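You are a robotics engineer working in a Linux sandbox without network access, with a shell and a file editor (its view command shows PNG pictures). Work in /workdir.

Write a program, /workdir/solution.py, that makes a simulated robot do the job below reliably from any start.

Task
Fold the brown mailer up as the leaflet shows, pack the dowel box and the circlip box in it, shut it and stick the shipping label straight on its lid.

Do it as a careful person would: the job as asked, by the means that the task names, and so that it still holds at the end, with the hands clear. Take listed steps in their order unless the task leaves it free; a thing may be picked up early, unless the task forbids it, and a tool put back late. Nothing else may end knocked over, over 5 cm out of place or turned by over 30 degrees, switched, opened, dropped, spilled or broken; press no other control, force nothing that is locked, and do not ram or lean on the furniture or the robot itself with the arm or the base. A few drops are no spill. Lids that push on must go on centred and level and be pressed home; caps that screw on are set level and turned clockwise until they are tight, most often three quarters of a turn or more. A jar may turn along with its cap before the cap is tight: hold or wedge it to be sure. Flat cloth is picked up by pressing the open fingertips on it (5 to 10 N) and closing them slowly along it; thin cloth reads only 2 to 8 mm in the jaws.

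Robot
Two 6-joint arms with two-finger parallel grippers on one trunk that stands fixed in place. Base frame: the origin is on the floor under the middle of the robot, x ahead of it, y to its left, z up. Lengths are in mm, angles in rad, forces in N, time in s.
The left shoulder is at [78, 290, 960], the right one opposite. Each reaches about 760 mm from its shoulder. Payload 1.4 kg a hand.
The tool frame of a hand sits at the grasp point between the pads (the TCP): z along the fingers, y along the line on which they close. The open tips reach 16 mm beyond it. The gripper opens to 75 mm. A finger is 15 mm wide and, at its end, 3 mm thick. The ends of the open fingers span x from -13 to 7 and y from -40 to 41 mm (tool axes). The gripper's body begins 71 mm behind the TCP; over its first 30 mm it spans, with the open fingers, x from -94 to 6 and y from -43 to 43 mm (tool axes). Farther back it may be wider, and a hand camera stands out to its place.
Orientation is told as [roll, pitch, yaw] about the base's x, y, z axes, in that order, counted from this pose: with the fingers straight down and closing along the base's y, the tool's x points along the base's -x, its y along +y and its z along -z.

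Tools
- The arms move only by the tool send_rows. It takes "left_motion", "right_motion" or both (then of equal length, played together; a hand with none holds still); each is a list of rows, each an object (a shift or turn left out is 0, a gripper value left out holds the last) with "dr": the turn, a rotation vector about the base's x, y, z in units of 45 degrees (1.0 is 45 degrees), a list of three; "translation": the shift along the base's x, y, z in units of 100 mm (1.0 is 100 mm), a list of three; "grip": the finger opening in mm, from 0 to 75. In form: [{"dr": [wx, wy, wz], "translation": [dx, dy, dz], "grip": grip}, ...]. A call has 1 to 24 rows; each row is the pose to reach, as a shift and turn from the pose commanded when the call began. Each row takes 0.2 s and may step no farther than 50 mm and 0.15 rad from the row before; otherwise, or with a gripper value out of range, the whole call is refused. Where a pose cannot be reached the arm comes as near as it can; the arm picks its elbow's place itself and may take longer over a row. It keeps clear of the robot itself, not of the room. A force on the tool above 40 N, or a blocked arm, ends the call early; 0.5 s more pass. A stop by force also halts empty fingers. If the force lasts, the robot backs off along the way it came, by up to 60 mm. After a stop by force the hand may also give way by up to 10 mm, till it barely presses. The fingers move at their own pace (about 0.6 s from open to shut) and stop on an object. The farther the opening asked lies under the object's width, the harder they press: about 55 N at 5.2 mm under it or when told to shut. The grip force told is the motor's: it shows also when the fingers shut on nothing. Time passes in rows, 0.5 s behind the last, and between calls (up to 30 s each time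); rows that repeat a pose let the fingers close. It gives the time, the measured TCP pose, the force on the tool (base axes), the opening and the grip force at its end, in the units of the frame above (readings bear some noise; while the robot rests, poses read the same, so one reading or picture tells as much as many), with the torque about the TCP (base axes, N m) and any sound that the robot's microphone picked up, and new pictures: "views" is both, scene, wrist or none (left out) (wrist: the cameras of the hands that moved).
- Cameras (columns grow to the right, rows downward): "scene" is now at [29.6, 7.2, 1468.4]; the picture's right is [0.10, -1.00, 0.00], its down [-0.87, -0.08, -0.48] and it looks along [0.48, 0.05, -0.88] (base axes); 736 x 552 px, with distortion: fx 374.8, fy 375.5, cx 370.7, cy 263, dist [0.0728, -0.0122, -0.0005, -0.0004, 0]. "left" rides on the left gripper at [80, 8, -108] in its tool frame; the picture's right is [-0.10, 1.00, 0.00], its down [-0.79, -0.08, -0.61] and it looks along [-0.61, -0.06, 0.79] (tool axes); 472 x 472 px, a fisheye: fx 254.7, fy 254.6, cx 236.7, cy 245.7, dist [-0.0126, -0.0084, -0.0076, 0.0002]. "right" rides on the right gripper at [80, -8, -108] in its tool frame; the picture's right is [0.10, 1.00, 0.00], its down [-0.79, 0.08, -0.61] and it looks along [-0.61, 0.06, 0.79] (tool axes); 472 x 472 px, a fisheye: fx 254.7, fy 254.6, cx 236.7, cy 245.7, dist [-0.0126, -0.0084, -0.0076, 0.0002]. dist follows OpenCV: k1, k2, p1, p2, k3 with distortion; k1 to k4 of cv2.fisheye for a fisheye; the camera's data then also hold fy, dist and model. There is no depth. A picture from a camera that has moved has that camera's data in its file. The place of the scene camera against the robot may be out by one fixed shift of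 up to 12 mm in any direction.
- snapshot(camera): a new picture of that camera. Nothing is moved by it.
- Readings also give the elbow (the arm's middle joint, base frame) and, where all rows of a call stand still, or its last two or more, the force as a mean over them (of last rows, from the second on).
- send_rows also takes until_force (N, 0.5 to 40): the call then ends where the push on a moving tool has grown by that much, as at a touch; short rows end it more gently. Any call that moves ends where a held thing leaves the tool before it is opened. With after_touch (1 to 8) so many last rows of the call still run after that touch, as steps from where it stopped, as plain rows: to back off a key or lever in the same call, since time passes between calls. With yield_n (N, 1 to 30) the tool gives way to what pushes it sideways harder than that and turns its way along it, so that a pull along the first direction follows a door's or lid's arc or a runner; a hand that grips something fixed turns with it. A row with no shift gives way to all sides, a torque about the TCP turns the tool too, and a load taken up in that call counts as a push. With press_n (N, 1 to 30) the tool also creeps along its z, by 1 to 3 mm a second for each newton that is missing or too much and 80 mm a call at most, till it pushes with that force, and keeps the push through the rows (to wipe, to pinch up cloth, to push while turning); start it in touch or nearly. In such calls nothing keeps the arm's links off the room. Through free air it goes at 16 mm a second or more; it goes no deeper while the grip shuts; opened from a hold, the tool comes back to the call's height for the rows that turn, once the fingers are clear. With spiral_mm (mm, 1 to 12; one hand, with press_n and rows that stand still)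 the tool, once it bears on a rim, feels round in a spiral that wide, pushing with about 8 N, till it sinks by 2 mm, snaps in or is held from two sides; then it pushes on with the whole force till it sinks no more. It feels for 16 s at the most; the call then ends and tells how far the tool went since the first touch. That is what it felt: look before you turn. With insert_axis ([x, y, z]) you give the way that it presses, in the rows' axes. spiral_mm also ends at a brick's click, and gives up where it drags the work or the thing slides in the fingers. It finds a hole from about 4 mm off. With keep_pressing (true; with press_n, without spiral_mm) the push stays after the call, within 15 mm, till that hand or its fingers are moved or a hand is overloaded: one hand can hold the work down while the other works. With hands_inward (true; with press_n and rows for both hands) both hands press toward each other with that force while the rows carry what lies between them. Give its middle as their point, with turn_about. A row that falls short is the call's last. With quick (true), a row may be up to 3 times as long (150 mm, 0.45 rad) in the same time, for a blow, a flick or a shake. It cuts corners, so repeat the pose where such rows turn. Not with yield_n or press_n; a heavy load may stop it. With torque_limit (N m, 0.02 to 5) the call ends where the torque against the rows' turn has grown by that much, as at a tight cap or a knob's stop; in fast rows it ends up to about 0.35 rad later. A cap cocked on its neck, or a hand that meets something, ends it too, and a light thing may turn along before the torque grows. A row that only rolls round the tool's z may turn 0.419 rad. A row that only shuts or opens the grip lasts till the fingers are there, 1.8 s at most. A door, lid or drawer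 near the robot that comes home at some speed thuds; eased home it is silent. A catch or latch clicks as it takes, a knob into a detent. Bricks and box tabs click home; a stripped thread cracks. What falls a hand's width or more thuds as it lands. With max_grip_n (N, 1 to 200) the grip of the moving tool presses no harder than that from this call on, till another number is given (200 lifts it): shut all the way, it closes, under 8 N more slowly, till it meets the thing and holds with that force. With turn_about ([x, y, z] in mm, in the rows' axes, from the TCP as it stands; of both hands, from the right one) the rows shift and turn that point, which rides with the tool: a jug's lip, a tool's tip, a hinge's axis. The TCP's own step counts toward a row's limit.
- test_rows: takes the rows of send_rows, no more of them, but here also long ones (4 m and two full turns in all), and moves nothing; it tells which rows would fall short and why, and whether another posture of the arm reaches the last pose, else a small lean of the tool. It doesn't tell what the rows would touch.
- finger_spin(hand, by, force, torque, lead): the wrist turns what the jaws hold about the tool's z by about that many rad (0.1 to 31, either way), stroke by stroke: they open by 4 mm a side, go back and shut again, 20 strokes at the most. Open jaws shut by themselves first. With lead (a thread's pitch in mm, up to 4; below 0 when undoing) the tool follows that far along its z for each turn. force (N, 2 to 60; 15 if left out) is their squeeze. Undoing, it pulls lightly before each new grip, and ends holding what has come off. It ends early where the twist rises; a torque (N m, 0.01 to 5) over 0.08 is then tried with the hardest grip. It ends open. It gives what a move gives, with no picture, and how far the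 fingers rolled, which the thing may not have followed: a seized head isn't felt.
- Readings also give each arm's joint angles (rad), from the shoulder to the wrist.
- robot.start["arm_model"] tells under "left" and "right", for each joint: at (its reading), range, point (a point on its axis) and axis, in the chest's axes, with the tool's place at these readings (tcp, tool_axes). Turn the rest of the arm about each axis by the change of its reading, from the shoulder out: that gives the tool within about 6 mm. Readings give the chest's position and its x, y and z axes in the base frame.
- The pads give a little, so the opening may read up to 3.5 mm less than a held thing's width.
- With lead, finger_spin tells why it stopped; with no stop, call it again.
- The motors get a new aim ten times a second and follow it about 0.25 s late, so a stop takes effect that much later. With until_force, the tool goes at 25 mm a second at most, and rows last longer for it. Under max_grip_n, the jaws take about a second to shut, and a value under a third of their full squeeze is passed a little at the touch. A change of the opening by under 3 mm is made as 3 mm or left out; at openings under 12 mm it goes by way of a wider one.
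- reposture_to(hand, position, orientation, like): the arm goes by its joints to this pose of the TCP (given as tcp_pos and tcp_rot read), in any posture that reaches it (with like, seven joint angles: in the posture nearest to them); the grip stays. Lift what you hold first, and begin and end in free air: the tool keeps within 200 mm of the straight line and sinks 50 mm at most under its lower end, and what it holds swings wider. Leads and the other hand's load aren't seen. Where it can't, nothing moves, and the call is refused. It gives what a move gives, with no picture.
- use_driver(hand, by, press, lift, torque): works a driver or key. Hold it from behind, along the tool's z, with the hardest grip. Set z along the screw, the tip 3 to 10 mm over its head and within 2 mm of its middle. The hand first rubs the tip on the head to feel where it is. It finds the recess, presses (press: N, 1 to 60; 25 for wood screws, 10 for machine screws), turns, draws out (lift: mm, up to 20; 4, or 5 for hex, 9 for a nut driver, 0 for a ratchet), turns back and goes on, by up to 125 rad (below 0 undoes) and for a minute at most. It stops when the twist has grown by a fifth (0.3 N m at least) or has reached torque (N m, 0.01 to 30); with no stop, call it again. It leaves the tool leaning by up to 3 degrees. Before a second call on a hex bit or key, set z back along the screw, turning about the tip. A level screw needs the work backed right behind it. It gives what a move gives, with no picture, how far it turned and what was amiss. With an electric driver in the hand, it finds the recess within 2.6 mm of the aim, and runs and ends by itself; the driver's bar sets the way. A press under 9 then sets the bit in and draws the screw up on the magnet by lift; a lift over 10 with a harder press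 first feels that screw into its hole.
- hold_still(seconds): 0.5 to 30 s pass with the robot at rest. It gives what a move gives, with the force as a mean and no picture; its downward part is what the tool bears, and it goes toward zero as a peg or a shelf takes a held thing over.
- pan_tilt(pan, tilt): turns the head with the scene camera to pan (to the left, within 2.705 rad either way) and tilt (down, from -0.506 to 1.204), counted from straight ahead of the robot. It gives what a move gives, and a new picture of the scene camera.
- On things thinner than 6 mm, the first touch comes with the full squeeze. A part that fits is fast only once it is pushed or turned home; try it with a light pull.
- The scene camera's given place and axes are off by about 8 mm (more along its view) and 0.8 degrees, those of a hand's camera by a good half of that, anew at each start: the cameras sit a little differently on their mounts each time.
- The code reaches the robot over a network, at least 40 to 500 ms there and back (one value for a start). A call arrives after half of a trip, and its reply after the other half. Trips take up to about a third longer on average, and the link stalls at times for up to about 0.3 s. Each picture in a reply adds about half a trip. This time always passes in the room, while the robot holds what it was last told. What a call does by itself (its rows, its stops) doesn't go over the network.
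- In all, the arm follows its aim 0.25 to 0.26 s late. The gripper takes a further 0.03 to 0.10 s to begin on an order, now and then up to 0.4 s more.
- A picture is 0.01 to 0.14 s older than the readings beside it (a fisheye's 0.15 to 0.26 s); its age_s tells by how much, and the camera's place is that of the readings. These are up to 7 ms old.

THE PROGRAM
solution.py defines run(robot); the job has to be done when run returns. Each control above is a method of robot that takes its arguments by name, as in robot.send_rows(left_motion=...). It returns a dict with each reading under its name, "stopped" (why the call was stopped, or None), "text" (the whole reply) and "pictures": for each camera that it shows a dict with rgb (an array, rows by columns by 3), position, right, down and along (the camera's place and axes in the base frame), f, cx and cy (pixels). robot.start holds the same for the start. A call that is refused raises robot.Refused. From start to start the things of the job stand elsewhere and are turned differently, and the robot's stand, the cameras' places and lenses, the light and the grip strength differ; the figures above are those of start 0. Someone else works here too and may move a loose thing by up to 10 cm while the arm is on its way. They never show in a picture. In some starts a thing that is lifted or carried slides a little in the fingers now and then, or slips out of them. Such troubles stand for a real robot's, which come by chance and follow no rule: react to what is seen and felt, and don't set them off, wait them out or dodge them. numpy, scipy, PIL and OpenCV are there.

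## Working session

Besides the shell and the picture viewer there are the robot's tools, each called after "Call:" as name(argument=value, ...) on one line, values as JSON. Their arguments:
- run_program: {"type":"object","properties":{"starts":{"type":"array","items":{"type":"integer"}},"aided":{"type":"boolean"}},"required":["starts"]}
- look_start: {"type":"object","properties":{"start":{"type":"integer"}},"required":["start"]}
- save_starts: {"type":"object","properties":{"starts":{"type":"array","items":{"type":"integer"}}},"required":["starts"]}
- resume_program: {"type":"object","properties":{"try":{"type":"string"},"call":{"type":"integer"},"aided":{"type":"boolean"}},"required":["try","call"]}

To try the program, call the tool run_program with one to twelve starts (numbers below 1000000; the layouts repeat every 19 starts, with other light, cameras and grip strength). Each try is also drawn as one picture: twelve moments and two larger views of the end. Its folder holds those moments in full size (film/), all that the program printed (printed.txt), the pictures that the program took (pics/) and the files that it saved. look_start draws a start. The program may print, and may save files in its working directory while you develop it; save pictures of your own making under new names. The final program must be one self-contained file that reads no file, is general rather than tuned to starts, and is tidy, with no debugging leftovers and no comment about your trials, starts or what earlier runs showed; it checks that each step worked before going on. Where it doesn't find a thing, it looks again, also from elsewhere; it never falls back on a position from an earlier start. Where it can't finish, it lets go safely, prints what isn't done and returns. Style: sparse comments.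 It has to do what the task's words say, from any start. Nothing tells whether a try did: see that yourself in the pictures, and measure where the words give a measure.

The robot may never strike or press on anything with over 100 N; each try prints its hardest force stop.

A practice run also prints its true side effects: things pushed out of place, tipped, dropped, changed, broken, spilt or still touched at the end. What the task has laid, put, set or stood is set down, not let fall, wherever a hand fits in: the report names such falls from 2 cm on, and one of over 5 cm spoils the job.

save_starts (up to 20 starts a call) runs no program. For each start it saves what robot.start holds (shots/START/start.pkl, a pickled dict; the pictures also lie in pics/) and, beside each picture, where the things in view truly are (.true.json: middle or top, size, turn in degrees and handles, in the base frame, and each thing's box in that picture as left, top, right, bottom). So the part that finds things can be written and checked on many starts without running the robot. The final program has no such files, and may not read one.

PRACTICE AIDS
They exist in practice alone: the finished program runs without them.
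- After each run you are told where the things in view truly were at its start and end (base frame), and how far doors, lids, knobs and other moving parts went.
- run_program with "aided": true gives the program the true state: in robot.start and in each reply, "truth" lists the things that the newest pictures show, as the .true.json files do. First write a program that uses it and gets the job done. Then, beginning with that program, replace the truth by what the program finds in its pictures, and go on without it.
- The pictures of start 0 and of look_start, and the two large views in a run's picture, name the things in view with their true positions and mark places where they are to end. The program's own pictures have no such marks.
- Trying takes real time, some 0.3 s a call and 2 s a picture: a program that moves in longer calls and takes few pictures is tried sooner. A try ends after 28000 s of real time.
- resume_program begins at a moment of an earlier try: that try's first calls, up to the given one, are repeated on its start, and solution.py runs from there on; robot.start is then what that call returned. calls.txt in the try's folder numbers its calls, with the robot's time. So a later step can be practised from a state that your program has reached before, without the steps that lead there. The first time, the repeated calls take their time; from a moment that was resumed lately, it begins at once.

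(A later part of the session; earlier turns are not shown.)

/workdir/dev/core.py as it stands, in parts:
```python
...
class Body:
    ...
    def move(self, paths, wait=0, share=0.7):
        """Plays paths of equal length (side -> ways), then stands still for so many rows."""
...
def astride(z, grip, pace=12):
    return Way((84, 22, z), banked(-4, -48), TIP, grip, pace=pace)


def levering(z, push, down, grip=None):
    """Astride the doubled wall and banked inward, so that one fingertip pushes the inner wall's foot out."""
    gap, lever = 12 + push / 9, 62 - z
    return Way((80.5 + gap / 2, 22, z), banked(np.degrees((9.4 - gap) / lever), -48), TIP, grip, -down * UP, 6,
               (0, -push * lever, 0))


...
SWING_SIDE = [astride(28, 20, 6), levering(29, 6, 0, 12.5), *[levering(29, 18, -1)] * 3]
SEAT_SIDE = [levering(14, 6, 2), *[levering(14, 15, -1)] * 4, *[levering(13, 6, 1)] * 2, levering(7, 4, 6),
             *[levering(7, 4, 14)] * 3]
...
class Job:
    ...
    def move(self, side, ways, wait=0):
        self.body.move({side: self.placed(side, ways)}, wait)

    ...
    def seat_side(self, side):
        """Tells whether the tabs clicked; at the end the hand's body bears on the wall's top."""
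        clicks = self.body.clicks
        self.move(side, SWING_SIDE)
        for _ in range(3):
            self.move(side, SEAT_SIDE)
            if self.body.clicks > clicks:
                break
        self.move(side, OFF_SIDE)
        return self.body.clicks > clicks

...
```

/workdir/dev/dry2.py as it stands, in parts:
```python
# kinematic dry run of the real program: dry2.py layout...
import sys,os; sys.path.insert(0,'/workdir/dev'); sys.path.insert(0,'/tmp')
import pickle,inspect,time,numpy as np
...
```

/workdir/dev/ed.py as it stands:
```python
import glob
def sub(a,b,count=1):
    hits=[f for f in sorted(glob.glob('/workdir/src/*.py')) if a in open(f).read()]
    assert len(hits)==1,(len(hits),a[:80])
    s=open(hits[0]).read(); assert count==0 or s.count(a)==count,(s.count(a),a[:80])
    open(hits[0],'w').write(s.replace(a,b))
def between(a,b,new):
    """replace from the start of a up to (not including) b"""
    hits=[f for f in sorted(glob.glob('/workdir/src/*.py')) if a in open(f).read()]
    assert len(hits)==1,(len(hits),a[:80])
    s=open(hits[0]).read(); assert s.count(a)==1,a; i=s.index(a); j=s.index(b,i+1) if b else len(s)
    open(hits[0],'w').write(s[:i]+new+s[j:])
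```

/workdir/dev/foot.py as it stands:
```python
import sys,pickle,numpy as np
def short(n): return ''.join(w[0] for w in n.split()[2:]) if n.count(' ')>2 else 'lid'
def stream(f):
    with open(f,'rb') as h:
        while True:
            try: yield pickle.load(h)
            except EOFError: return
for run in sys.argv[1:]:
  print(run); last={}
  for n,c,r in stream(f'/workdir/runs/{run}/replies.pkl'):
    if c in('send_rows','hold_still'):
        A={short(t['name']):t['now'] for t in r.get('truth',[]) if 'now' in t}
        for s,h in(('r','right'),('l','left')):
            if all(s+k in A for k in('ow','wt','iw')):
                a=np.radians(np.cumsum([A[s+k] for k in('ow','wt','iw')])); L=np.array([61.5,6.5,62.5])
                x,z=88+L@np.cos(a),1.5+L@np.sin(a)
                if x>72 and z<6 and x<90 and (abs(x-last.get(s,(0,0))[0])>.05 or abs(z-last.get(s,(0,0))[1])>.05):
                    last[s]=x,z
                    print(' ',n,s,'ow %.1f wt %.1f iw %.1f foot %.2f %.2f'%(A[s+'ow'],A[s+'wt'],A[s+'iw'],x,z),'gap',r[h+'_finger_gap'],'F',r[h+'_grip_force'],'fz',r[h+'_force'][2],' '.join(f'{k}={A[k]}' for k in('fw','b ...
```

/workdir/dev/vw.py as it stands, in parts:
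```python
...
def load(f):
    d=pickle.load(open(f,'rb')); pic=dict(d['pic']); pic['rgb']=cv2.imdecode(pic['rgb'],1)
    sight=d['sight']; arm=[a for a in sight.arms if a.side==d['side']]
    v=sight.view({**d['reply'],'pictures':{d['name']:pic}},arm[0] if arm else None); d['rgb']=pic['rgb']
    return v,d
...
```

Call:
resume_program(try="088_start16", call=188, aided=true)

```text
start 16: the program ran to its end; ended at 431 s after 9 calls; force stops 0; side effects: mb mailer front is still touched; picture: runs/091_start16/film.png
truly, at the start (base frame, mm): brown mailer middle [404.0, 63.0, 741.0], turned -87.0 degrees; dowel box middle [544.0, -181.0, 748.0], turned 94.0 degrees; brown mailer inside top [408.0, 63.0, 743.0], turned -87.0 degrees; circlip box middle [639.0, -194.0, 749.0], turned -110.0 degrees; shipping label middle [513.0, 364.0, 815.0], turned -109.0 degrees; brown mailer left front ear middle [315.0, 167.0, 741.0], turned to -0.0 degrees (shut 90.0, open 0.0); brown mailer left outer wall middle [398.0, 182.0, 741.0], turned to -0.0 degrees (shut 90.0, open 0.0); brown mailer left wall top middle [396.0, 215.0, 741.0], turned to 0.0 degrees (shut 90.0, open 0.0); brown mailer left inner wall middle [395.0, 249.0, 741.0], turned to 0.0 degrees (shut 90.0, open 0.0); brown mailer front wall middle [319.0, 59.0, 741.0], turned to 0.0 degrees (shut 90.0, open 0.0); brown mailer left back ear middle [481.0, 175.0, 741.0], turned to 0.0 degrees (shut 90.0, open 0.0); brown mailer back wall middle [488.0, 67.0, 741.0], turned to -0.0 degrees (shut 90.0, open 0.0); brown mailer left lid wing middle [566.0, 170.0, 741.0], turned to 0.0 degrees (shut 90.0, open 0.0); brown mailer right front ear middle [326.0, -50.0, 741.0], turned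 to -0.0 degrees (shut 90.0, open 0.0); brown mailer right outer wall middle [409.0, -56.0, 741.0], turned to -0.0 degrees (shut 90.0, open 0.0); brown mailer lid middle [571.0, 71.0, 741.0], turned to -0.0 degrees (shut 90.0, open 0.0)
truly, at the end (base frame, mm): brown mailer middle [380.0, -11.0, 741.0], turned -94.0 degrees; dowel box middle [549.0, -298.0, 748.0], turned 45.0 degrees; brown mailer inside top [384.0, -11.0, 743.0], turned -94.0 degrees; circlip box middle [639.0, -194.0, 749.0], turned -110.0 degrees; brown mailer right wall top middle [375.0, -96.0, 803.0], turned to 86.6 degrees (shut 90.0, open 0.0); brown mailer left wall top middle [386.0, 75.0, 803.0], turned to 79.3 degrees (shut 90.0, open 0.0); brown mailer left inner wall middle [385.0, 71.0, 774.0], turned to 99.9 degrees (shut 90.0, open 0.0); brown mailer front wall middle [327.0, -7.0, 772.0], turned to 91.3 degrees (shut 90.0, open 0.0); brown mailer left outer wall middle [386.0, 78.0, 772.0], turned to 89.6 degrees (shut 90.0, open 0.0); brown mailer right inner wall middle [375.0, -92.0, 773.0], turned to 92.8 degrees (shut 90.0, open 0.0); brown mailer right outer wall middle [375.0, -99.0, 772.0], turned to 89.6 degrees (shut 90.0, open 0.0); brown mailer right front ear middle [345.0, -94.0, 770.0], turned to 89.5 degrees (shut 90.0, open 0.0); brown mailer right lid wing middle [449.0, -114.0, 850.0], turned to -0.1 degrees (shut 90.0, open 0.0); brown mailer right back ear middle [405.0, -97.0, 770.0], turned to 89.5 degrees (shut 90.0, open 0.0); brown mailer lid middle [455.0, -15.0, 850.0], turned to -25.4 degrees (shut 90.0, open 0.0); brown mailer back wall middle [434.0, -14.0, 772.0], turned to 90.7 degrees (shut 90.0, open 0.0)
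truly, parts that move: brown mailer left front ear turns from 90 (shut) to 0 (open) degrees: -0 at the start, -0 to -0 on the way, -0 at the end; brown mailer left outer wall turns from 90 (shut) to 0 (open) degrees: -0 at the start, -0 to 89.6 on the way, 89.6 at the end; brown mailer left wall top turns from 90 (shut) to 0 (open) degrees: 0 at the start, 0 to 79.3 on the way, 79.3 at the end; brown mailer left inner wall turns from 90 (shut) to 0 (open) degrees: 0 at the start, 0 to 99.9 on the way, 99.9 at the end; brown mailer front wall turns from 90 (shut) to 0 (open) degrees: 0 at the start, 0 to 91.3 on the way, 91.3 at the end; brown mailer left back ear turns from 90 (shut) to 0 (open) degrees: 0 at the start, 0 to 0 on the way, 0 at the end; brown mailer back wall turns from 90 (shut) to 0 (open) degrees: -0 at the start, -0 to 91.1 on the way, 90.7 at the end; brown mailer left lid wing turns from 90 (shut) to 0 (open) degrees: 0 at the start, 0 to 0 on the way, 0 at the end
FAILED 7 the other side test call 194
```

Call:
resume_program(try="088_start7", call=158, aided=true)

```text
start 7: the program ran to its end; ended at 389 s after 10 calls; force stops 0; side effects: mb mailer lid is still touched; mb mailer right dust is still touched; picture: runs/092_start7/film.png
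truly, at the start (base frame, mm): brown mailer middle [445.0, -102.0, 741.0], turned -71.0 degrees; dowel box middle [648.0, -342.0, 748.0], turned 105.0 degrees; brown mailer inside top [448.0, -100.0, 743.0], turned -71.0 degrees; circlip box middle [553.0, -357.0, 749.0], turned -104.0 degrees; shipping label middle [648.0, 209.0, 815.0], turned -105.0 degrees; brown mailer left front ear middle [330.0, -27.0, 741.0], turned to -0.0 degrees (shut 90.0, open 0.0); brown mailer left inner wall middle [383.0, 74.0, 741.0], turned to 0.0 degrees (shut 90.0, open 0.0); brown mailer left wall top middle [394.0, 43.0, 741.0], turned to 0.0 degrees (shut 90.0, open 0.0); brown mailer left outer wall middle [405.0, 11.0, 741.0], turned to -0.0 degrees (shut 90.0, open 0.0); brown mailer front wall middle [365.0, -129.0, 741.0], turned to 0.0 degrees (shut 90.0, open 0.0); brown mailer left back ear middle [487.0, 28.0, 741.0], turned to 0.0 degrees (shut 90.0, open 0.0); brown mailer back wall middle [524.0, -74.0, 741.0], turned to -0.0 degrees (shut 90.0, open 0.0); brown mailer left lid wing middle [570.0, 47.0, 741.0], turned to 0.0 degrees (shut 90.0, open 0.0); brown mailer right front ear middle [402.0, -232.0, 741.0], turned to -0.0 degrees (shut 90.0, open 0.0); brown mailer lid middle [603.0, -46.0, 741.0], turned to -0.0 degrees (shut 90.0, open 0.0); brown mailer right outer wall middle [484.0, -214.0, 741.0], turned to -0.0 degrees (shut 90.0, open 0.0)
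truly, at the end (base frame, mm): brown mailer middle [423.0, 50.0, 741.0], turned -98.0 degrees; dowel box middle [648.0, -342.0, 748.0], turned 105.0 degrees; brown mailer inside top [427.0, 50.0, 743.0], turned -98.0 degrees; circlip box middle [547.0, -379.0, 749.0], turned 180.0 degrees; shipping label middle [648.0, 209.0, 815.0], turned -105.0 degrees; brown mailer right lid wing middle [485.0, -59.0, 850.0], turned to -0.6 degrees (shut 90.0, open 0.0); brown mailer left wall top middle [435.0, 135.0, 802.0], turned to 93.5 degrees (shut 90.0, open 0.0); brown mailer lid middle [498.0, 40.0, 849.0], turned to -27.6 degrees (shut 90.0, open 0.0); brown mailer left inner wall middle [435.0, 131.0, 772.0], turned to 85.8 degrees (shut 90.0, open 0.0); brown mailer left outer wall middle [436.0, 138.0, 772.0], turned to 89.6 degrees (shut 90.0, open 0.0); brown mailer left front ear middle [405.0, 139.0, 771.0], turned to 89.5 degrees (shut 90.0, open 0.0); brown mailer left lid wing middle [513.0, 138.0, 850.0], turned to -1.2 degrees (shut 90.0, open 0.0); brown mailer tuck flap middle [533.0, 35.0, 920.0], turned to 0.4 degrees (shut 90.0, open 0.0); brown mailer right back ear middle [440.0, -38.0, 770.0], turned to 89.2 degrees (shut 90.0, open 0.0); brown mailer back wall middle [476.0, 43.0, 772.0], turned to 91.3 degrees (shut 90.0, open 0.0); brown mailer front wall middle [369.0, 58.0, 772.0], turned to 88.3 degrees (shut 90.0, open 0.0)
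truly, parts that move: brown mailer left front ear turns from 90 (shut) to 0 (open) degrees: -0 at the start, -0 to 94.3 on the way, 89.5 at the end; brown mailer left inner wall turns from 90 (shut) to 0 (open) degrees: 0 at the start, 0 to 104.3 on the way, 85.8 at the end; brown mailer left wall top turns from 90 (shut) to 0 (open) degrees: 0 at the start, 0 to 97.5 on the way, 93.5 at the end; brown mailer left outer wall turns from 90 (shut) to 0 (open) degrees: -0 at the start, -0 to 90.5 on the way, 89.6 at the end; brown mailer front wall turns from 90 (shut) to 0 (open) degrees: 0 at the start, 0 to 88.3 on the way, 88.3 at the end; brown mailer left back ear turns from 90 (shut) to 0 (open) degrees: 0 at the start, 0 to 93.9 on the way, 89.5 at the end; brown mailer back wall turns from 90 (shut) to 0 (open) degrees: -0 at the start, -0 to 91.3 on the way, 91.3 at the end; brown mailer left lid wing turns from 90 (shut) to 0 (open) degrees: 0 at the start, -1.3 to 0 on the way, -1.2 at the end
FAILED 6 one side test call 165
```

```bash
cd /workdir; for r in $(ls runs | tail -2); do sed -n '/live from/,$p' runs/$r/log.txt | cut -c1-170; python dev/foot.py $r | tail -6 | cut -c1-130; done
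```

```text
187 -- live from here
188 second_side/roll_side R[66. 20. 26.] lag[ 0. -5.  5.] f[-1. -3.  2.] g29.0 M376,-11,-93 riw=52
189 second_side/seat_side R[87. 22. 29.] lag[-5. -2.  4.] f[ 4. -3.  4.] g17.1 M379,-9,-92 rfe=95 riw=90 rwt=78 rbe=95
191 second_side/seat_side R[87. 22.  7.] lag[-4.  7.  8.] f[ 1. -0. 15.] g13.9 M383,-8,-91 rfe=92 riw=105 rwt=70 rbe=92
192 !! stopped in row 16 (right hand): the held thing left the tool; the commanded pose is now the measured one
193 !! heard: click, click
193 second_side/seat_side R[87. 22.  7.] lag[ 1. -2.  3.] f[ 0.  0. 16.] g12.2 M380,-10,-94 rfe=90 riw=93 rwt=87 rbe=90
194 second_side/seat_side R[85.  0. 95.] lag[ 2. -1. -3.] f[ 1. -0.  0.] g26.1 M380,-10,-94 rwt=87 row=90
194 clicked True
194 FAILED test
  164 l ow 89.6 wt 79.3 iw 99.9 foot 80.74 1.76 gap 33.9 F 0.1 fz 0.5 fw=88.5 bw=91.2 
  190 r ow 90.5 wt 69.6 iw 104.5 foot 75.47 2.99 gap 13.9 F 9.2 fz 14.6 fw=91.3 bw=90.9 
  191 r ow 90.5 wt 69.5 iw 104.7 foot 75.58 2.99 gap 13.9 F 10.3 fz 15.1 fw=91.3 bw=90.9 
  192 r ow 90.4 wt 74.1 iw 105.6 foot 81.42 2.24 gap 12.2 F 1.6 fz -0.2 fw=91.3 bw=90.9 
  193 r ow 90.3 wt 87.4 iw 93.0 foot 81.95 0.76 gap 12.2 F 0.5 fz 16.2 fw=91.3 bw=90.8 CLICK
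  194 r ow 89.6 wt 86.6 iw 92.8 foot 80.85 0.94 gap 26.1 F 0.1 fz 0.5 fw=91.3 bw=90.7 
157 -- live from here
158 first_side/roll_side L[-66.  20.  26.] lag[ 1. -0.  4.] f[-0. -0.  2.] g29.0 M422,51,-98 liw=52 lwt=98 low=89
159 first_side/seat_side L[-88.  22.  29.] lag[5. 0. 4.] f[-3. -4.  4.] g17.0 M422,51,-98 lfe=94 liw=84 lwt=82 low=90 lbe=94
161 first_side/seat_side L[-87.  22.   7.] lag[3. 7. 9.] f[-1. -2. 14.] g13.7 M425,51,-99 lfe=91 liw=104 lwt=70 lbe=90
162 !! heard: click, click | stopped in row 12 (left hand): the held thing left the tool; the commanded pose is now the measured one
164 first_side/seat_side L[-87.  22.   7.] lag[-2. -9. -4.] f[ 0. -2. 18.] g12.2 M423,50,-98 lfe=90 liw=86 lwt=95 low=90 lbe=90
165 first_side/seat_side L[-85.   0.  95.] lag[-1. -5. -5.] f[ 1.  1. -1.] g26.4 M423,50,-98 lwt=94
165 clicked True
165 FAILED test
  160 l ow 90.4 wt 69.8 iw 104.0 foot 75.14 3.02 gap 13.7 F 10.7 fz 13.7 bw=91.3 
  161 l ow 90.4 wt 69.7 iw 104.3 foot 75.36 3.01 gap 13.7 F 11.9 fz 14.5 bw=91.3 
  162 l ow 89.8 wt 81.3 iw 97.9 foot 80.70 1.51 gap 12.7 F 0.2 fz 0.0 fw=88.2 bw=91.2 CLICK
  163 l ow 90.4 wt 82.0 iw 98.3 foot 81.89 1.36 gap 12.2 F 1.1 fz 9.3 fw=88.2 bw=91.3 
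  164 l ow 89.6 wt 94.7 iw 85.7 foot 81.95 0.01 gap 12.2 F 0.2 fz 18.5 fw=88.2 bw=91.3 
  165 l ow 89.6 wt 93.5 iw 85.8 foot 80.74 0.16 gap 26.4 F 0.1 fz -1.3 fw=88.3 
```

```bash
cd /workdir; cat > /tmp/e.py <<'E'
import sys; sys.path.insert(0,'/workdir/dev')
from ed import *
sub('''        self.move(side, SWING_SIDE)
        for _ in range(3):
            self.move(side, SEAT_SIDE)
''','''        for start in (SWING_SIDE, [], SQUEEZE_SIDE, [], SQUEEZE_SIDE):
            self.move(side, start + SEAT_SIDE)
''')
sub('''SEAT_SIDE = [levering(14''','''SQUEEZE_SIDE = [astride(16, 20), *[astride(16, 0)] * 4, *[levering(16, 10, 0)] * 2, levering(16, 10, 0, 12.5)]
SEAT_SIDE = [levering(14''')
E
python /tmp/e.py; sed -n '/== 8/,$p' runs/088_start16/log.txt | cut -c1-190; ls runs/088_start16/v3[3-4]*
```

```text
246 == 8 packing t=530 real=604
248 pack/carry L[-51. -44.  42.] lag[-0.  5.  3.] f[ 0. -0.  1.] g2.3 M401,-16,-94 
249 pack/carry L[-50. -49.  42.] lag[ 0. 10.  3.] f[0. 0. 3.] g2.3 M402,-16,-93 
250   fit card [411. -14. -94.] share 0.62 err 9.3,1.8,-0.5  [1]
251 pack/carry/renew_hold L[-52. -52.  42.] lag[-4. -0.  1.] f[-3. -3. 15.] g2.3 M402,-17,-94 
253 pack/release L[-52. -52.  87.] lag[-2.  1. -4.] f[-1.  0. -1.] g28.4 M402,-17,-94 
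255   fit card [412. -15. -94.] share 0.99 err 9.7,2.4,-0.2 lid=-26(-25) [1]
257   fit green [ 556. -295.   45.] share 0.88 err 7.4,3.5,-0.3 [1]
260   fit green [ 558. -296.  225.] share 1.00 err 8.6,1.8,0.0 [1]
261 pack/pick_box R[275. 162.   6.] lag[-2. -1.  3.] f[-0. -0.  0.] g71.9 M402,-17,-94 
262 pack/pick_box R[276. 162.   4.] lag[-2. -0.  4.] f[ 0. -1.  1.] g49.0 M402,-17,-94 
263 pack/pick_box R[275. 162.  46.] lag[-1. -6. -7.] f[ 0. -0. -2.] g49.0 M402,-17,-94 
264   fit card [412. -15. -94.] share 0.98 err 9.8,2.4,-0.3  [1]
266 pack/put_box R[27. -1. 95.] lag[ 2. -4. -3.] f[ 1. -1. -1.] g49.0 M402,-17,-94 
267 pack/put_box R[26.  2.  9.] lag[ 2. -4.  5.] f[ 1. -2.  6.] g49.0 M402,-17,-94 
268 pack/put_box R[26.  2.  9.] lag[-0. -2.  2.] f[-0. -0.  1.] g56.8 M402,-17,-94 
269 pack/put_box R[26.  2. 95.] lag[ 1. -4. -6.] f[-1.  2. -0.] g56.8 M402,-17,-94 
271   fit blue [ 649. -192.   70.] share 0.81 err 10.3,2.0,-0.1 [1]
273 pack/pick_box R[173. 197.  40.] lag[-0. -3. -6.] f[ 1.  0. -1.] g0.0 M402,-17,-94 
275   fit blue [ 542. -216.   79.] share 0.58 err 10.0,3.2,0.4 [1]
278   fit blue [ 542. -217.  259.] share 0.97 err 10.3,1.9,0.4 [1]
279 pack/pick_box R[199. 144.   7.] lag[-1.  0.  5.] f[ 0. -2.  0.] g67.0 M400,-16,-96 lid=-20
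280 pack/pick_box R[200. 144.   4.] lag[-2. -0.  7.] f[-1.  1.  4.] g43.8 M400,-16,-96 
281 pack/pick_box R[199. 144.  47.] lag[ 0. -5. -8.] f[-1. -0. -1.] g43.8 M400,-16,-96 
282   fit card [405. -14. -96.] share 0.67 err 5.2,2.3,0.1  [1]
284 pack/put_box R[-33.  -1.  96.] lag[ 1. -2. -2.] f[ 2. -2. -1.] g43.8 M400,-16,-96 
285 pack/put_box R[-34.   0.  10.] lag[ 1. -3.  6.] f[ 1. -1.  6.] g43.8 M400,-16,-96 
286 pack/put_box R[-34.   0.  10.] lag[ 1. -3. -0.] f[ 1. -0. -0.] g51.9 M400,-16,-96 
287 pack/put_box R[-34.   0.  96.] lag[ 1. -3. -6.] f[ 1. -1. -1.] g51.9 M400,-16,-96 
289   fit card [405. -14. -96.] share 0.76 err 5.3,2.4,0.3  [1]
289 == 9 the wings t=615 real=677
291 fold_wings/take_lid L[-62.  73. 117.] lag[-2. -0. -4.] f[ 0. -2.  0.] g68.4 M400,-16,-96 
292 fold_wings/take_lid/pinch L[-62.  73. 117.] lag[-2. -3. -2.] f[-0. -1.  0.] g2.3 M405,-17,-96 lid=-7
293 fold_wings/take_lid/hold/renew_hold L[-37.  54.  62.] lag[ -8.   5. -10.] f[-1.  2. 16.] g2.0 M405,-17,-96 lid=0
294   fit card [414. -14. -96.] share 0.81 err 9.3,2.8,-0.1  [1]
296 fold_wings/fold_wing R[116.  76. 118.] lag[-0.  0.  0.] f[-0.  1.  0.] g60.0 M405,-17,-96 
297 fold_wings/fold_wing R[ 51.  38. 118.] lag[ 7. -2. -2.] f[ 2. -2.  1.] g15.7 M404,-17,-96 rlw=156
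298 fold_wings/fold_wing/pinch R[ 51.  53. 118.] lag[ 7. -2. -2.] f[ 3. -3.  0.] g5.5 M404,-17,-96 rlw=172
299 fold_wings/fold_wing/hold/renew_hold R[31. 54. 62.] lag[12. -6. -6.] f[ 5. -1. 21.] g5.5 M404,-17,-96 
300 fold_wings/release L[-165.   44.  160.] lag[-1. -2. -1.] f[-0. -2. -1.] g60.0 M405,-16,-96 
301 fold_wings L[-200.   20.  190.] lag[-2. -0. -5.] f[ 0. -1. -0.] g60.0 M405,-16,-97 
302   fit card [414. -14. -96.] share 0.91 err 9.2,2.2,0.7  [1]
304 fold_wings/fold_wing L[-116.   76.  128.] lag[-5. -2. -7.] f[-0.  1. -0.] g60.0 M405,-15,-97 
305 fold_wings/fold_wing L[-51.  38. 128.] lag[-10.   1.  -2.] f[-3. -2.  0.] g15.7 M405,-15,-97 llw=141
306 fold_wings/fold_wing/pinch L[-51.  52. 128.] lag[-11.  -1.  -3.] f[-4. -0. -0.] g3.8 M404,-15,-97 llw=172
307 fold_wings/fold_wing L[-165.   42.  168.] lag[-1. -1. -1.] f[ 1. -1.  0.] g60.0 M404,-15,-97 llw=93
308   fit card [414. -13. -97.] share 0.83 err 10.0,2.2,0.3  [1]
310 fold_wings/fold_wing L[-116.   76.  128.] lag[-3. -3. -7.] f[-0.  1.  0.] g60.0 M404,-15,-97 
311 fold_wings/fold_wing L[-51.  38. 128.] lag[-6. -1. -0.] f[-2.  1.  0.] g18.0 M404,-14,-97 llw=144
312 fold_wings/fold_wing/pinch L[-51.  52. 128.] lag[-6. -2. -1.] f[-3.  0.  1.] g4.3 M403,-14,-97 llw=172
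313 fold_wings/fold_wing/hold/renew_hold L[-31.  54.  62.] lag[-8. -2. -5.] f[-3.  1. 13.] g4.3 M403,-14,-96 
314 fold_wings/release R[165.  43. 158.] lag[-0. -3. -6.] f[ 1. -2. -2.] g60.6 M405,-15,-95 rlw=99
315   fit card [415. -13. -95.] share 0.98 err 9.5,1.6,-0.5  [1]
315 == 10 shutting the lid t=676 real=754
316 shut_lid R[ 15.  72. 203.] lag[ 1. -4.  1.] f[ 1. -4. -0.] g68.4 M405,-16,-95 
317 shut_lid R[ 15.  23. 145.] lag[ 3. -5. -1.] f[1. 1. 8.] g36.5 M405,-16,-95 z745 t3 lid=8 tf=116
318 shut_lid R[ 15.   8. 116.] lag[ 3. -0. -0.] f[ 2. -2.  3.] g35.7 L[-31.  54.  62.] lag[-5. -4. -7.] f[-1.  0. 10.] g4.3 M408,-18,-93 lid=44 tf=110
319 shut_lid L[-165.   19.  146.] lag[-0.  0. -3.] f[ 1. -1.  0.] g24.4 M410,-18,-94 llw=103
320 !! left hand out of reach, approached as far as the arm can: row 18 (row 18: joint 4 at its end (1 is at the shoulder); short by 2.0 mm and 0.07 rad)
321 !! left hand out of reach, approached as far as the arm can: row 8 (row 8: joint 4 at its end (1 is at the shoulder); short by 7.0 mm and 0.07 rad)
321 shut_lid L[ 0. 79. 42.] lag[-158.  -23.   76.] f[ 0. -0.  1.] g0.0 M410,-18,-94 
322   fit card [420. -15. -94.] share 0.97 err 10.0,3.0,0.2  [1]
323 shut_lid R[  8. -25.  75.] lag[ 5. -3. -5.] f[-0.  0.  2.] g50.2 L[ 0. 59. 42.] lag[-158.  -17.   72.] f[-0.  1.  0.] g0.0 M411,-17,-96 lid=84 tf=95
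324 !! left hand out of reach, approached as far as the arm can: row 2 (row 2: joint 4 at its end (1 is at the shoulder); short by 7.0 mm and 0.0 rad)
324 shut_lid R[  8. -11. 110.] lag[  2. -15. -32.] f[-0. -0. -1.] g49.9 L[-190.   70.  110.] lag[ 17. -10.  17.] f[-1.  4.  1.] g0.0 M411,-17,-96 
326 shut_lid/press/press R[  8. -31.  64.] lag[-14.  -3.  -6.] f[ 5. -4. 16.] g0.0 M423,-3,-96 lid=92 tf=88
327 shut_lid/press/press R[  8. -31.  72.] lag[-13.  -3. -14.] f[ 1. -3. 18.] g0.0 M423,-3,-96 
328 shut_lid/release R[  8. -31.  92.] lag[ -3. -12. -30.] f[-1.  0. -1.] g0.0 M419,-5,-96 
330   fit card [429.  -3. -96.] share 0.95 err 9.8,2.2,-0.0 lid=90(92) [1]
330 == 11 taking the label t=712 real=795
331   fit paper [ 741. -179.  -97.] share 0.39 err 228.2,-543.2,12.1 [1]
332 !! left hand out of reach, approached as far as the arm can: row 2 (row 2: joint 4 at its end (1 is at the shoulder); short by 16.0 mm and 0.122 rad)
335   fit paper [ 741. -179.  -97.] share 0.38 err 228.2,-543.1,12.0 [1]
337   fit paper [ 742. -184.  -96.] share 0.35 err 228.8,-548.3,12.9 [1]
339   fit paper [ 736. -175.  -98.] share 0.32 err 223.2,-538.6,11.1 [1]
340 FAILED the label was not found
runs/088_start16/v330s.pkl
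runs/088_start16/v331s.pkl
runs/088_start16/v335s.pkl
runs/088_start16/v337s.pkl
runs/088_start16/v339s.pkl
runs/088_start16/v341s.pkl
runs/088_start16/v342r.pkl
runs/088_start16/v343l.pkl
```

```bash
cd /workdir; cat > dev/rep.py <<'E'
import sys,pickle
def stream(f):
    with open(f,'rb') as h:
        while True:
            try: yield pickle.load(h)
            except EOFError: return
if __name__=='__main__':
  run,a,b=sys.argv[1:4]
  for n,c,r in stream(f'/workdir/runs/{run}/replies.pkl'):
    if int(a)<=n<=int(b):
        odd=[l for l in r['text'].split('\n') if l and not l.startswith(('time_s','left_','right_','chest','head','stops so far'))]
        print(n,c,r['time_s'],'stopped',r['stopped'],'L',r['left_tcp_pos'],r['left_joint angles'],'R',r['right_tcp_pos'],r['right_joint angles'],odd)
E
python dev/rep.py 088_start16 319 333; grep -h "out of reach" runs/08*/log.txt | cut -c1-200 | head -30
```

```text
319 send_rows 689.7 stopped None L [445.8, 165.2, 887.2] [-0.077, 0.532, 0.0, 2.101, 0.031, 0.552, 1.36] R [394.1, -34.7, 866.9] [0.627, 0.325, 0.0, 1.986, 0.29, 1.26, -0.86] ["left joints allow a turn about the tool's z of: [3.491, -0.698]"]
320 send_rows 694.1 stopped None L [466.4, 174.0, 906.9] [0.232, 0.956, 0.0, 0.74, 1.527, 1.326, -0.267] R [394.0, -34.7, 866.8] [0.627, 0.325, 0.0, 1.986, 0.29, 1.26, -0.859] ['left hand out of reach, approached as far as the arm can: row 18 (row 18: joint 4 at its end (1 is at the shoulder); short by 2.0 mm and 0.07 rad)', "left joints allow a turn about the tool's z of: [1.745, -2.443]"]
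321 send_rows 696.3 stopped None L [481.9, 140.6, 880.2] [0.206, 1.093, 0.0, 0.635, 1.522, 0.993, -0.621] R [394.0, -34.7, 866.7] [0.627, 0.325, 0.0, 1.986, 0.29, 1.26, -0.859] ['left hand out of reach, approached as far as the arm can: row 8 (row 8: joint 4 at its end (1 is at the shoulder); short by 7.0 mm and 0.07 rad)', "left joints allow a turn about the tool's z of: [1.396, -0.175]"]
322 snapshot 696.3 stopped None L [481.9, 140.6, 880.2] [0.206, 1.093, 0.0, 0.635, 1.522, 0.993, -0.621] R [394.0, -34.7, 866.7] [0.627, 0.325, 0.0, 1.986, 0.29, 1.26, -0.859] ['taken']
323 send_rows 701.8 stopped None L [469.5, 141.7, 875.3] [0.206, 0.979, 0.0, 0.869, 1.388, 0.99, -0.59] R [357.1, -27.7, 816.2] [0.778, 0.365, 0.0, 2.171, 0.063, 1.47, -0.813] ["left joints allow a turn about the tool's z of: [1.396, -2.793]", "right joints allow a turn about the tool's z of: [2.967, -1.222]"]
324 send_rows 703.0 stopped None L [487.8, 156.0, 888.9] [0.171, 1.08, 0.0, 0.621, 1.538, 0.991, -0.63] R [359.6, -25.3, 823.9] [0.775, 0.356, 0.0, 2.143, 0.101, 1.459, -0.817] ['left hand out of reach, approached as far as the arm can: row 2 (row 2: joint 4 at its end (1 is at the shoulder); short by 7.0 mm and 0.0 rad)', "left joints allow a turn about the tool's z of: [1.396, -0.175]", "right joints allow a turn about the tool's z of: [2.967, -1.222]"]
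325 send_rows 705.0 stopped None L [485.5, 156.8, 885.7] [0.169, 1.079, 0.0, 0.641, 1.532, 0.991, -0.632] R [367.3, -19.8, 813.5] [0.709, 0.454, 0.0, 2.004, 0.234, 1.304, -0.81] ["right joints allow a turn about the tool's z of: [2.967, -1.222]"]
326 send_rows 707.1 stopped None L [485.5, 156.8, 885.7] [0.169, 1.079, 0.0, 0.641, 1.532, 0.991, -0.632] R [377.5, -11.7, 811.9] [0.705, 0.476, 0.0, 1.993, 0.18, 1.297, -0.813] ["right joints allow a turn about the tool's z of: [2.967, -1.222]"]
327 send_rows 708.3 stopped None L [485.5, 156.9, 885.7] [0.169, 1.079, 0.0, 0.641, 1.532, 0.991, -0.632] R [377.3, -12.2, 811.6] [0.705, 0.48, 0.0, 1.984, 0.194, 1.299, -0.815] ["right joints allow a turn about the tool's z of: [2.967, -1.222]"]
328 send_rows 710.0 stopped None L [485.5, 156.9, 885.7] [0.169, 1.079, 0.0, 0.641, 1.532, 0.991, -0.632] R [368.9, -21.2, 816.2] [0.703, 0.454, 0.0, 1.986, 0.262, 1.302, -0.815] ["right joints allow a turn about the tool's z of: [2.967, -1.222]"]
329 send_rows 712.4 stopped None L [485.5, 156.9, 885.6] [0.169, 1.079, 0.0, 0.641, 1.532, 0.991, -0.632] R [372.7, -208.8, 863.3] [0.258, 0.075, 0.0, 2.25, 0.424, 1.33, -0.838] ["right joints allow a turn about the tool's z of: [3.142, -1.222]"]
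330 snapshot 712.4 stopped None L [485.5, 156.9, 885.6] [0.169, 1.079, 0.0, 0.641, 1.532, 0.991, -0.632] R [372.7, -208.8, 863.3] [0.258, 0.075, 0.0, 2.25, 0.424, 1.33, -0.838] ['taken']
331 snapshot 712.4 stopped None L [485.5, 156.9, 885.6] [0.169, 1.079, 0.0, 0.641, 1.532, 0.991, -0.632] R [372.7, -208.8, 863.3] [0.258, 0.075, 0.0, 2.25, 0.424, 1.33, -0.838] ['taken']
332 send_rows 714.4 stopped None L [482.2, 155.6, 894.2] [0.171, 1.054, 0.0, 0.656, 1.525, 1.012, -0.501] R [368.1, -210.1, 883.0] [0.278, -0.002, 0.0, 2.25, 0.469, 1.365, -0.836] ['left hand out of reach, approached as far as the arm can: row 2 (row 2: joint 4 at its end (1 is at the shoulder); short by 16.0 mm and 0.122 rad)', "left joints allow a turn about the tool's z of: [1.571, -2.618]", "right joints allow a turn about the tool's z of: [3.142, -1.222]"]
333 reposture_to 715.2 stopped None L [482.3, 155.5, 894.0] [0.171, 1.058, 0.0, 0.651, 1.529, 1.012, -0.501] R [367.5, -209.8, 883.1] [0.279, -0.002, 0.0, 2.25, 0.473, 1.365, -0.834] []
189 !! left hand out of reach, approached as far as the arm can: row 4 (row 4: the arm would meet the robot's body; short by 6.0 mm and 0.017 rad)
196 !! left hand out of reach, approached as far as the arm can: row 4 (row 4: the arm would meet the robot's body; short by 7.0 mm and 0.017 rad)
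208 !! right hand out of reach, approached as far as the arm can: row 6 (row 6: the arm would meet the robot's body; short by 4.0 mm and 0.017 rad) | heard: click, click
256 !! right hand out of reach, approached as far as the arm can: row 11 (row 11: the arm would meet the other arm; short by 11.0 mm and 0.0 rad)
258 !! right hand out of reach, approached as far as the arm can: row 1 (row 1: the arm would meet the other arm; short by 21.0 mm and 0.017 rad)
259 !! right hand out of reach, approached as far as the arm can: row 1 (row 1: the arm would meet the other arm; short by 15.0 mm and 0.0 rad)
262 !! right hand out of reach, approached as far as the arm can: row 4 (row 4: joint 4 at its end (1 is at the shoulder); short by 20.0 mm and 0.0 rad)
309 !! left hand out of reach, approached as far as the arm can: row 6 (row 6: the arm would meet the other arm; short by 14.0 mm and 0.017 rad)
320 !! left hand out of reach, approached as far as the arm can: row 18 (row 18: joint 4 at its end (1 is at the shoulder); short by 2.0 mm and 0.07 rad)
321 !! left hand out of reach, approached as far as the arm can: row 8 (row 8: joint 4 at its end (1 is at the shoulder); short by 7.0 mm and 0.07 rad)
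324 !! left hand out of reach, approached as far as the arm can: row 2 (row 2: joint 4 at its end (1 is at the shoulder); short by 7.0 mm and 0.0 rad)
332 !! left hand out of reach, approached as far as the arm can: row 2 (row 2: joint 4 at its end (1 is at the shoulder); short by 16.0 mm and 0.122 rad)
```

```bash
cd /workdir; python dev/vw.py /tmp/a.png 1.3 088_start16/v331s
```

```text
(no output)
```

View /tmp/a.png

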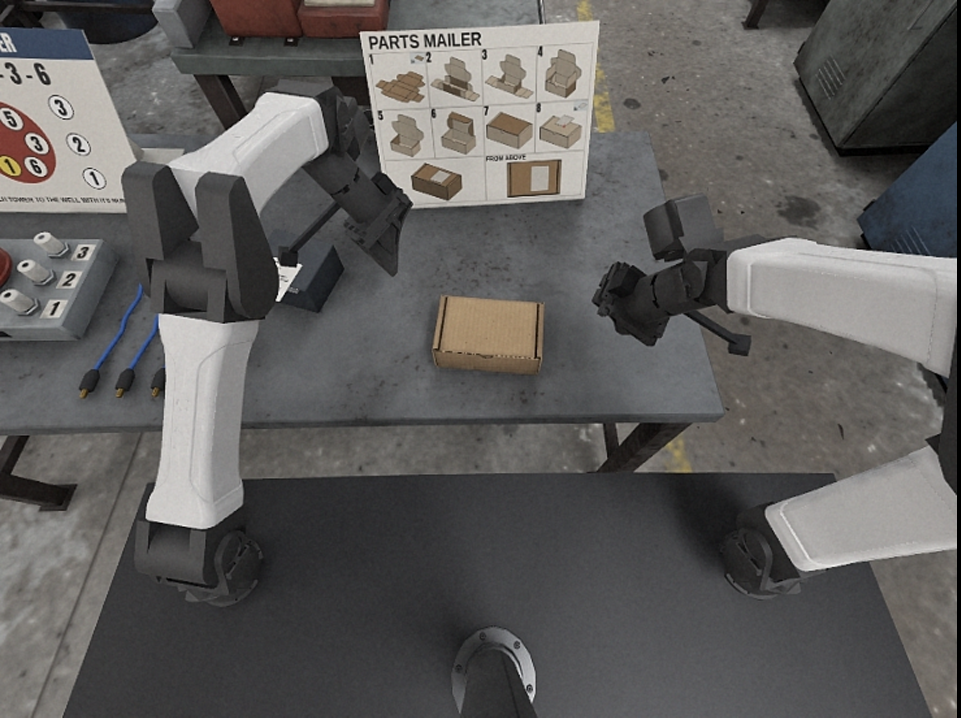

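```bash
cd /workdir; sed -n '/== 2/,$p' runs/088_start4/log.txt | cut -c1-200; sed -n '/== 2/,$p' runs/088_start17/log.txt | cut -c1-200
```

```text
34 == 2 bringing the mailer within reach t=66 real=74
36   fit card [ 352.  -57. -100.] share 0.99 err -1.6,0.1,0.0  [1]
38 drag_blank R[ 15. 141.  28.] lag[ 1. -1. -4.] f[-0.  2. -1.] g0.0 L[-195.  -72.   28.] lag[-1. -3. -3.] f[ 0. -0. -0.] g0.0 M345,-16,-102 
40   fit card [ 344.  -17. -102.] share 0.99 err -1.3,-0.6,-0.4  [1]
42 drag_blank R[ 38. 153.  28.] lag[ 4.  0. -5.] f[ 0.  0. -0.] g0.0 L[-165.  -66.   28.] lag[ 0. -2. -3.] f[1. 1. 0.] g0.0 M339,0,-103 
44   fit card [ 338.    0. -103.] share 0.99 err -0.7,0.4,-0.2  [1]
46 drag_blank R[ 48. 160.  28.] lag[ 4. -1. -4.] f[ 0.  0. -1.] g0.0 L[-153.  -61.   28.] lag[ 2. -3. -3.] f[ 1.  1. -1.] g0.0 M336,8,-103 
48   fit card [ 335.    8. -104.] share 0.99 err -0.8,-0.1,-0.5  [1]
51 drag_blank R[ 36. 154.  28.] lag[ 2. -0. -5.] f[ 0.  1. -1.] g0.0 L[-198.  -32.   28.] lag[ 0. -3. -3.] f[-0.  1. -1.] g0.0 M332,19,-104 
53   fit card [ 331.   19. -104.] share 0.98 err -0.7,-0.4,0.2  [1]
55 drag_blank R[ 49. 163.  28.] lag[ 2. -0. -4.] f[ 1. -1. -0.] g0.0 L[-184.  -24.   28.] lag[-0. -3. -2.] f[-0.  1. -2.] g0.0 M330,26,-104 
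57   fit card [ 329.   26. -104.] share 0.99 err -1.4,0.3,0.2  [1]
59 drag_blank R[ 59. 170.  28.] lag[ 4.  1. -4.] f[-1.  1. -2.] g0.0 L[-174.  -17.   28.] lag[ 1. -2. -2.] f[ 0.  0. -0.] g0.0 M330,29,-104 
61   fit card [ 328.   29. -104.] share 0.98 err -1.5,-0.4,0.2  [1]
63 drag_blank R[ 62. 171.  28.] lag[ 2. -0. -5.] f[-1.  2. -1.] g0.0 L[-171.  -16.   28.] lag[ 2. -4. -3.] f[ 1. -1. -1.] g0.0 M330,29,-104 
65   fit card [ 329.   29. -104.] share 0.99 err -1.2,0.3,0.4  [1]
67 drag_blank R[ 64. 170.  28.] lag[ 1. -1. -6.] f[-0.  2. -1.] g0.0 L[-170.  -16.   28.] lag[ 0. -3. -3.] f[-1.  1. -1.] g0.0 M330,29,-104 
69   fit card [ 329.   29. -104.] share 0.99 err -1.2,0.4,0.3  [1]
71 drag_blank R[ 64. 170.  28.] lag[ 2. -1. -5.] f[ 1.  0. -1.] g0.0 L[-170.  -16.   28.] lag[ 4. -3. -3.] f[ 0.  1. -1.] g0.0 M330,29,-104 
73   fit card [ 329.   29. -104.] share 0.99 err -1.3,0.4,0.3  [1]
75 drag_blank R[ 64. 170.  28.] lag[ 2. -1. -3.] f[ 1.  1. -0.] g0.0 L[-170.  -16.   28.] lag[ 3. -2. -2.] f[-0. -0. -2.] g0.0 M330,29,-104 
77   fit card [ 329.   29. -104.] share 0.99 err -1.3,0.5,0.3  [1]
79 drag_blank R[ 64. 170.  28.] lag[ 2.  1. -5.] f[0. 1. 0.] g0.0 L[-170.  -16.   28.] lag[ 2. -3. -3.] f[ 0.  1. -1.] g0.0 M330,29,-104 
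81   fit card [ 329.   29. -104.] share 0.99 err -1.3,0.5,0.3  [1]
83 drag_blank R[ 64. 170.  28.] lag[ 3. -3. -5.] f[-2.  0. -1.] g0.0 L[-170.  -16.   28.] lag[ 1. -2. -3.] f[ 1. -1. -0.] g0.0 M330,29,-104 
85   fit card [ 329.   29. -104.] share 0.98 err -1.3,0.4,0.3  [1]
85 FAILED the mailer could not be brought within reach
23 == 2 bringing the mailer within reach t=31 real=57
25   fit card [ 289.  -18. -117.] share 0.99 err -10.6,0.9,-0.7  [1]
27 drag_blank R[-21. 180.  28.] lag[ 2. -0. -2.] f[ 0.  0. -0.] g0.0 L[-183.  -71.   28.] lag[ 0. -1. -3.] f[ 0. -0. -1.] g0.0 M333,37,-118 
29   fit card [ 323.   38. -119.] share 0.98 err -10.3,1.0,-0.7  [1]
31 drag_blank R[-22. 183.  28.] lag[ 4. -1. -5.] f[-0. -0. -0.] g0.0 L[-173.  -74.   28.] lag[ 1. -1. -3.] f[ 0. -1. -0.] g0.0 M340,51,-112 
33   fit card [ 330.   52. -112.] share 0.98 err -9.6,0.5,-0.4  [1]
35 drag_blank R[ 29. 178.  28.] lag[ 1. -1. -4.] f[-2.  3.  0.] g0.0 L[-161.  -53.   28.] lag[ 2. -1. -3.] f[0. 1. 0.] g0.0 M352,67,-110 
37   fit card [ 342.   68. -111.] share 1.00 err -9.5,0.8,-0.9  [1]
39 drag_blank R[ 64. 168.  28.] lag[ 4. -1. -4.] f[-2.  2. -0.] g0.0 L[-135.  -55.   28.] lag[ 1. -1. -2.] f[-0. -0. -0.] g0.0 M352,68,-110 
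41   fit card [ 342.   68. -111.] share 1.00 err -10.0,0.1,-1.1  [1]
50 == 3 the front wall t=102 real=117
52 raise_front/press/press R[15. 92.  3.] lag[ 4.  1. -5.] f[-1.  0.  9.] g0.0 M352,68,-110 
53 raise_front/press/press R[15. 92. -3.] lag[ 6. -1. -3.] f[-2. -0. 17.] g0.0 M352,68,-110 
55   fit card [ 342.   68. -111.] share 0.97 err -9.8,-0.5,-1.1 bw=-0(0) [1]
57 raise_front/hook L[ -52. -121.    0.] lag[ 3. -1.  1.] f[1. 0. 8.] g29.8 M352,68,-110 
58 raise_front/hook L[ -52. -113.   19.] lag[ 3.  3. -1.] f[-0. -6. -0.] g30.4 M352,67,-110 z746 t5 bw=5
59 raise_front/hook L[ -52. -113.   19.] lag[ 3. 53. 22.] f[-0.  0.  0.] g30.1 M352,68,-110 bw=0
60 raise_front/hook L[ -52. -121.   42.] lag[-1. -0.  1.] f[-1. -1.  1.] g30.1 M352,68,-110 
62   fit card [ 342.   68. -111.] share 0.97 err -9.8,-0.5,-1.1 bw=-0(0) [1]
64 raise_front/hook L[ -52. -122.    0.] lag[1. 0. 1.] f[0. 0. 8.] g30.1 M351,68,-110 
65 raise_front/hook L[ -52. -113.   19.] lag[ 3.  3. -1.] f[ 1. -6. -2.] g30.7 M352,67,-110 z746 t5 bw=5
66 raise_front/hook L[ -52. -113.   19.] lag[1. 1. 1.] f[ 1. -8. -0.] g30.7 M352,67,-110 z746 t5 
67 raise_front L[-52.  60. 155.] lag[ 1. -1.  1.] f[ 0. -4. -1.] g30.1 M403,49,-110 z795 t90 low=-8 bw=90 fw=5
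68 raise_front/pinch L[-52.  60. 146.] lag[ 4. -5.  2.] f[ 3. -0.  1.] g2.6 M401,49,-110 z795 t89 
69 raise_front/release R[15. 92. 31.] lag[ 3. -0. -3.] f[-2.  2. -1.] g0.0 M402,49,-110 z796 t89 
70 raise_front R[230.  40. 150.] lag[ 0.  1. -1.] f[-1.  1.  1.] g0.0 M402,49,-110 z796 t89 
71 raise_front L[-52. -54.  42.] lag[ 4. -1.  0.] f[ 2. -1.  2.] g2.6 M350,69,-111 low=1 bw=2 fw=88
72   fit card [ 341.   68. -111.] share 0.57 err -8.5,-1.2,-0.5 bw=62(2) [1]
74 raise_front/press/press R[62. 32.  3.] lag[ 3. -0. -3.] f[-2.  1.  8.] g0.0 M350,69,-111 
75 raise_front/press/press R[62. 32. -5.] lag[ 5. -3.  2.] f[ 1. -0. 22.] g0.0 M350,69,-111 
76 raise_front L[-52. -16.  20.] lag[-1.  1.  1.] f[ 0. -4. 19.] g30.1 M350,69,-111 lfe=-45 rfe=-45 fw=152
78 raise_front L[-52. -52.  44.] lag[0. 0. 0.] f[ 1. -1. -1.] g30.4 M350,69,-111 lfe=-40 rfe=-40 fw=94
79   fit card [ 341.   68. -112.] share 0.74 err -8.9,-0.7,-0.7 bw=71(3) [1]
80 raise_front/pinch L[-52. -57.  42.] lag[0. 1. 1.] f[-0.  0.  3.] g2.6 M350,69,-111 fw=88
81 raise_front/hold_front/hold/renew_hold L[-52. -55.  42.] lag[-2.  0. -0.] f[ 0. -1. 13.] g2.6 M350,69,-111 
82 raise_front/hand_over/release R[62. 32. 31.] lag[ 3. -1. -4.] f[ 0. -0. -1.] g0.0 M350,69,-111 
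84   fit card [ 341.   68. -112.] share 0.62 err -8.8,-0.6,-0.7  [1]
84 == 4 the back wall t=187 real=203
86 raise_back/carry L[ -8. -73.  42.] lag[1. 6. 2.] f[-0.  1.  2.] g2.6 M335,36,-103 z743 t1 bw=9
87 raise_back/carry L[ -9. -80.  42.] lag[ 2. 10.  2.] f[0. 2. 0.] g2.6 M332,37,-104 z743 t1 fw=86
88   fit card [ 323.   36. -105.] share 0.60 err -8.6,-0.7,-0.6  [1]
89 raise_back/carry/renew_hold L[-52. -55.  42.] lag[-2. -1.  0.] f[ 1. -2. 15.] g2.6 M333,37,-104 
91 raise_back/carry L[-53. -63.  42.] lag[1. 5. 1.] f[1. 2. 3.] g2.6 M333,37,-104 
92 raise_back/carry L[-54. -68.  42.] lag[1. 9. 2.] f[1. 1. 2.] g2.6 M331,37,-104 
93   fit card [ 322.   38. -105.] share 0.60 err -8.8,0.5,-0.8  [1]
94 raise_back/carry/renew_hold L[-52. -55.  42.] lag[-1. -1.  0.] f[-1. -2. 13.] g2.6 M331,38,-104 
96 raise_back R[ 76. 163. 100.] lag[ 1. -0.  2.] f[ 1. -1.  0.] g70.1 M331,38,-104 
97 raise_back/pinch R[ 76. 128. 129.] lag[ 1. -1. -2.] f[0. 1. 0.] g0.0 M331,38,-104 
97 FAILED the lid could not be gripped
```

```bash
cd /workdir; python dev/vw.py /tmp/a.png 1.6 088_start4/v085s:150,30,560,330+ 088_start17/v072s:150,30,560,330+ 088_start17/v055s:150,30,560,330+ 088_start17/v093s:150,30,560,330+; sed -n '/== 3/,/== 4/p' runs/088_start16/log.txt | cut -c1-200
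```

```text
53 == 3 the front wall t=92 real=99
55 raise_front/press/press L[-15.  92.   3.] lag[-4.  1. -4.] f[-2. -1. 10.] g0.0 M403,-57,-72 
56 raise_front/press/press L[-15.  92.   2.] lag[-5.  2. -4.] f[-1. -1. 18.] g0.0 M403,-57,-72 
58   fit card [413. -55. -72.] share 0.96 err 9.5,2.1,0.3 bw=-0(-0) [1]
60 raise_front/hook R[  52. -121.    0.] lag[-2.  0.  2.] f[ 0. -1.  8.] g30.2 M403,-57,-72 
61 raise_front/hook R[  52. -113.   19.] lag[-1.  4. -1.] f[-0. -6. -1.] g30.7 M404,-57,-71 z746 t5 bw=5
62 raise_front/hook R[  52. -113.   19.] lag[-1. 51. 22.] f[ 0.  0. -1.] g30.2 M403,-58,-71 bw=0
63 raise_front/hook R[  52. -121.   42.] lag[ 1. -1.  0.] f[-0. -1.  0.] g30.2 M403,-58,-71 
65   fit card [414. -55. -71.] share 0.96 err 10.6,2.6,-0.3 bw=-1(0) [1]
67 raise_front/hook R[  52. -122.    0.] lag[-2.  1.  2.] f[ 0. -0.  8.] g30.2 M403,-58,-71 
68 raise_front/hook R[  52. -113.   19.] lag[-2.  4. -2.] f[-0. -6. -1.] g30.7 M404,-58,-71 z746 t5 bw=5
69 raise_front/hook R[  52. -113.   19.] lag[1. 1. 1.] f[-1. -9.  0.] g30.7 M404,-58,-71 z746 t5 
70 raise_front R[ 52.  60. 155.] lag[1. 4. 2.] f[ 0. -2. -0.] g30.4 M457,-40,-71 z795 t92 fw=5 bw=92
71 raise_front/pinch R[ 52.  60. 146.] lag[-2. -4.  3.] f[-1. -2.  2.] g2.6 M455,-41,-71 z795 t90 fw=2
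72 raise_front/release L[-15.  92.  31.] lag[-2.  1. -7.] f[-2. -2.  0.] g0.0 M455,-40,-71 z796 t90 
73 raise_front L[-230.   40.  150.] lag[ 3.  0. -1.] f[1. 2. 1.] g0.0 M455,-40,-71 z796 t89 
74 raise_front R[ 52. -54.  42.] lag[-1.  0.  0.] f[-1. -1.  2.] g2.6 M404,-60,-71 fw=89 bw=42
75   fit card [414. -58. -71.] share 0.95 err 9.5,2.4,-0.0 bw=44(42) [1]
77 raise_front/press/press L[-62.  32.   3.] lag[-3.  2. -3.] f[-1. -1. 10.] g0.0 M404,-60,-71 
78 raise_front/press/press L[-62.  32.  -1.] lag[-4.  2. -0.] f[-2. -2. 22.] g0.0 M404,-60,-71 
79 raise_front R[ 52. -16.  20.] lag[ 2.  5. -1.] f[-1. -3. 18.] g29.3 M405,-60,-70 lfe=-58 fw=156 rfe=-58
81 raise_front R[ 52. -52.  44.] lag[ 1. -2.  2.] f[-0. -0. -0.] g29.6 M405,-60,-70 lfe=-43 fw=95 rfe=-43
82   fit card [415. -58. -70.] share 0.93 err 10.0,2.1,-0.3 bw=42(42) [1]
83 raise_front/pinch R[ 52. -57.  42.] lag[1. 2. 3.] f[-1.  0.  3.] g2.3 M405,-60,-70 fw=88
84 raise_front/hold_front/hold/renew_hold R[ 52. -55.  42.] lag[3. 1. 2.] f[-1.  0. 15.] g2.3 M405,-61,-70 
85 raise_front/hand_over/release L[-62.  32.  31.] lag[-1. -1. -4.] f[-0. -2. -1.] g0.0 M406,-61,-70 
87   fit card [416. -59. -71.] share 0.96 err 9.8,2.4,-0.5  [1]
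87 == 4 the back wall t=174 real=176
```

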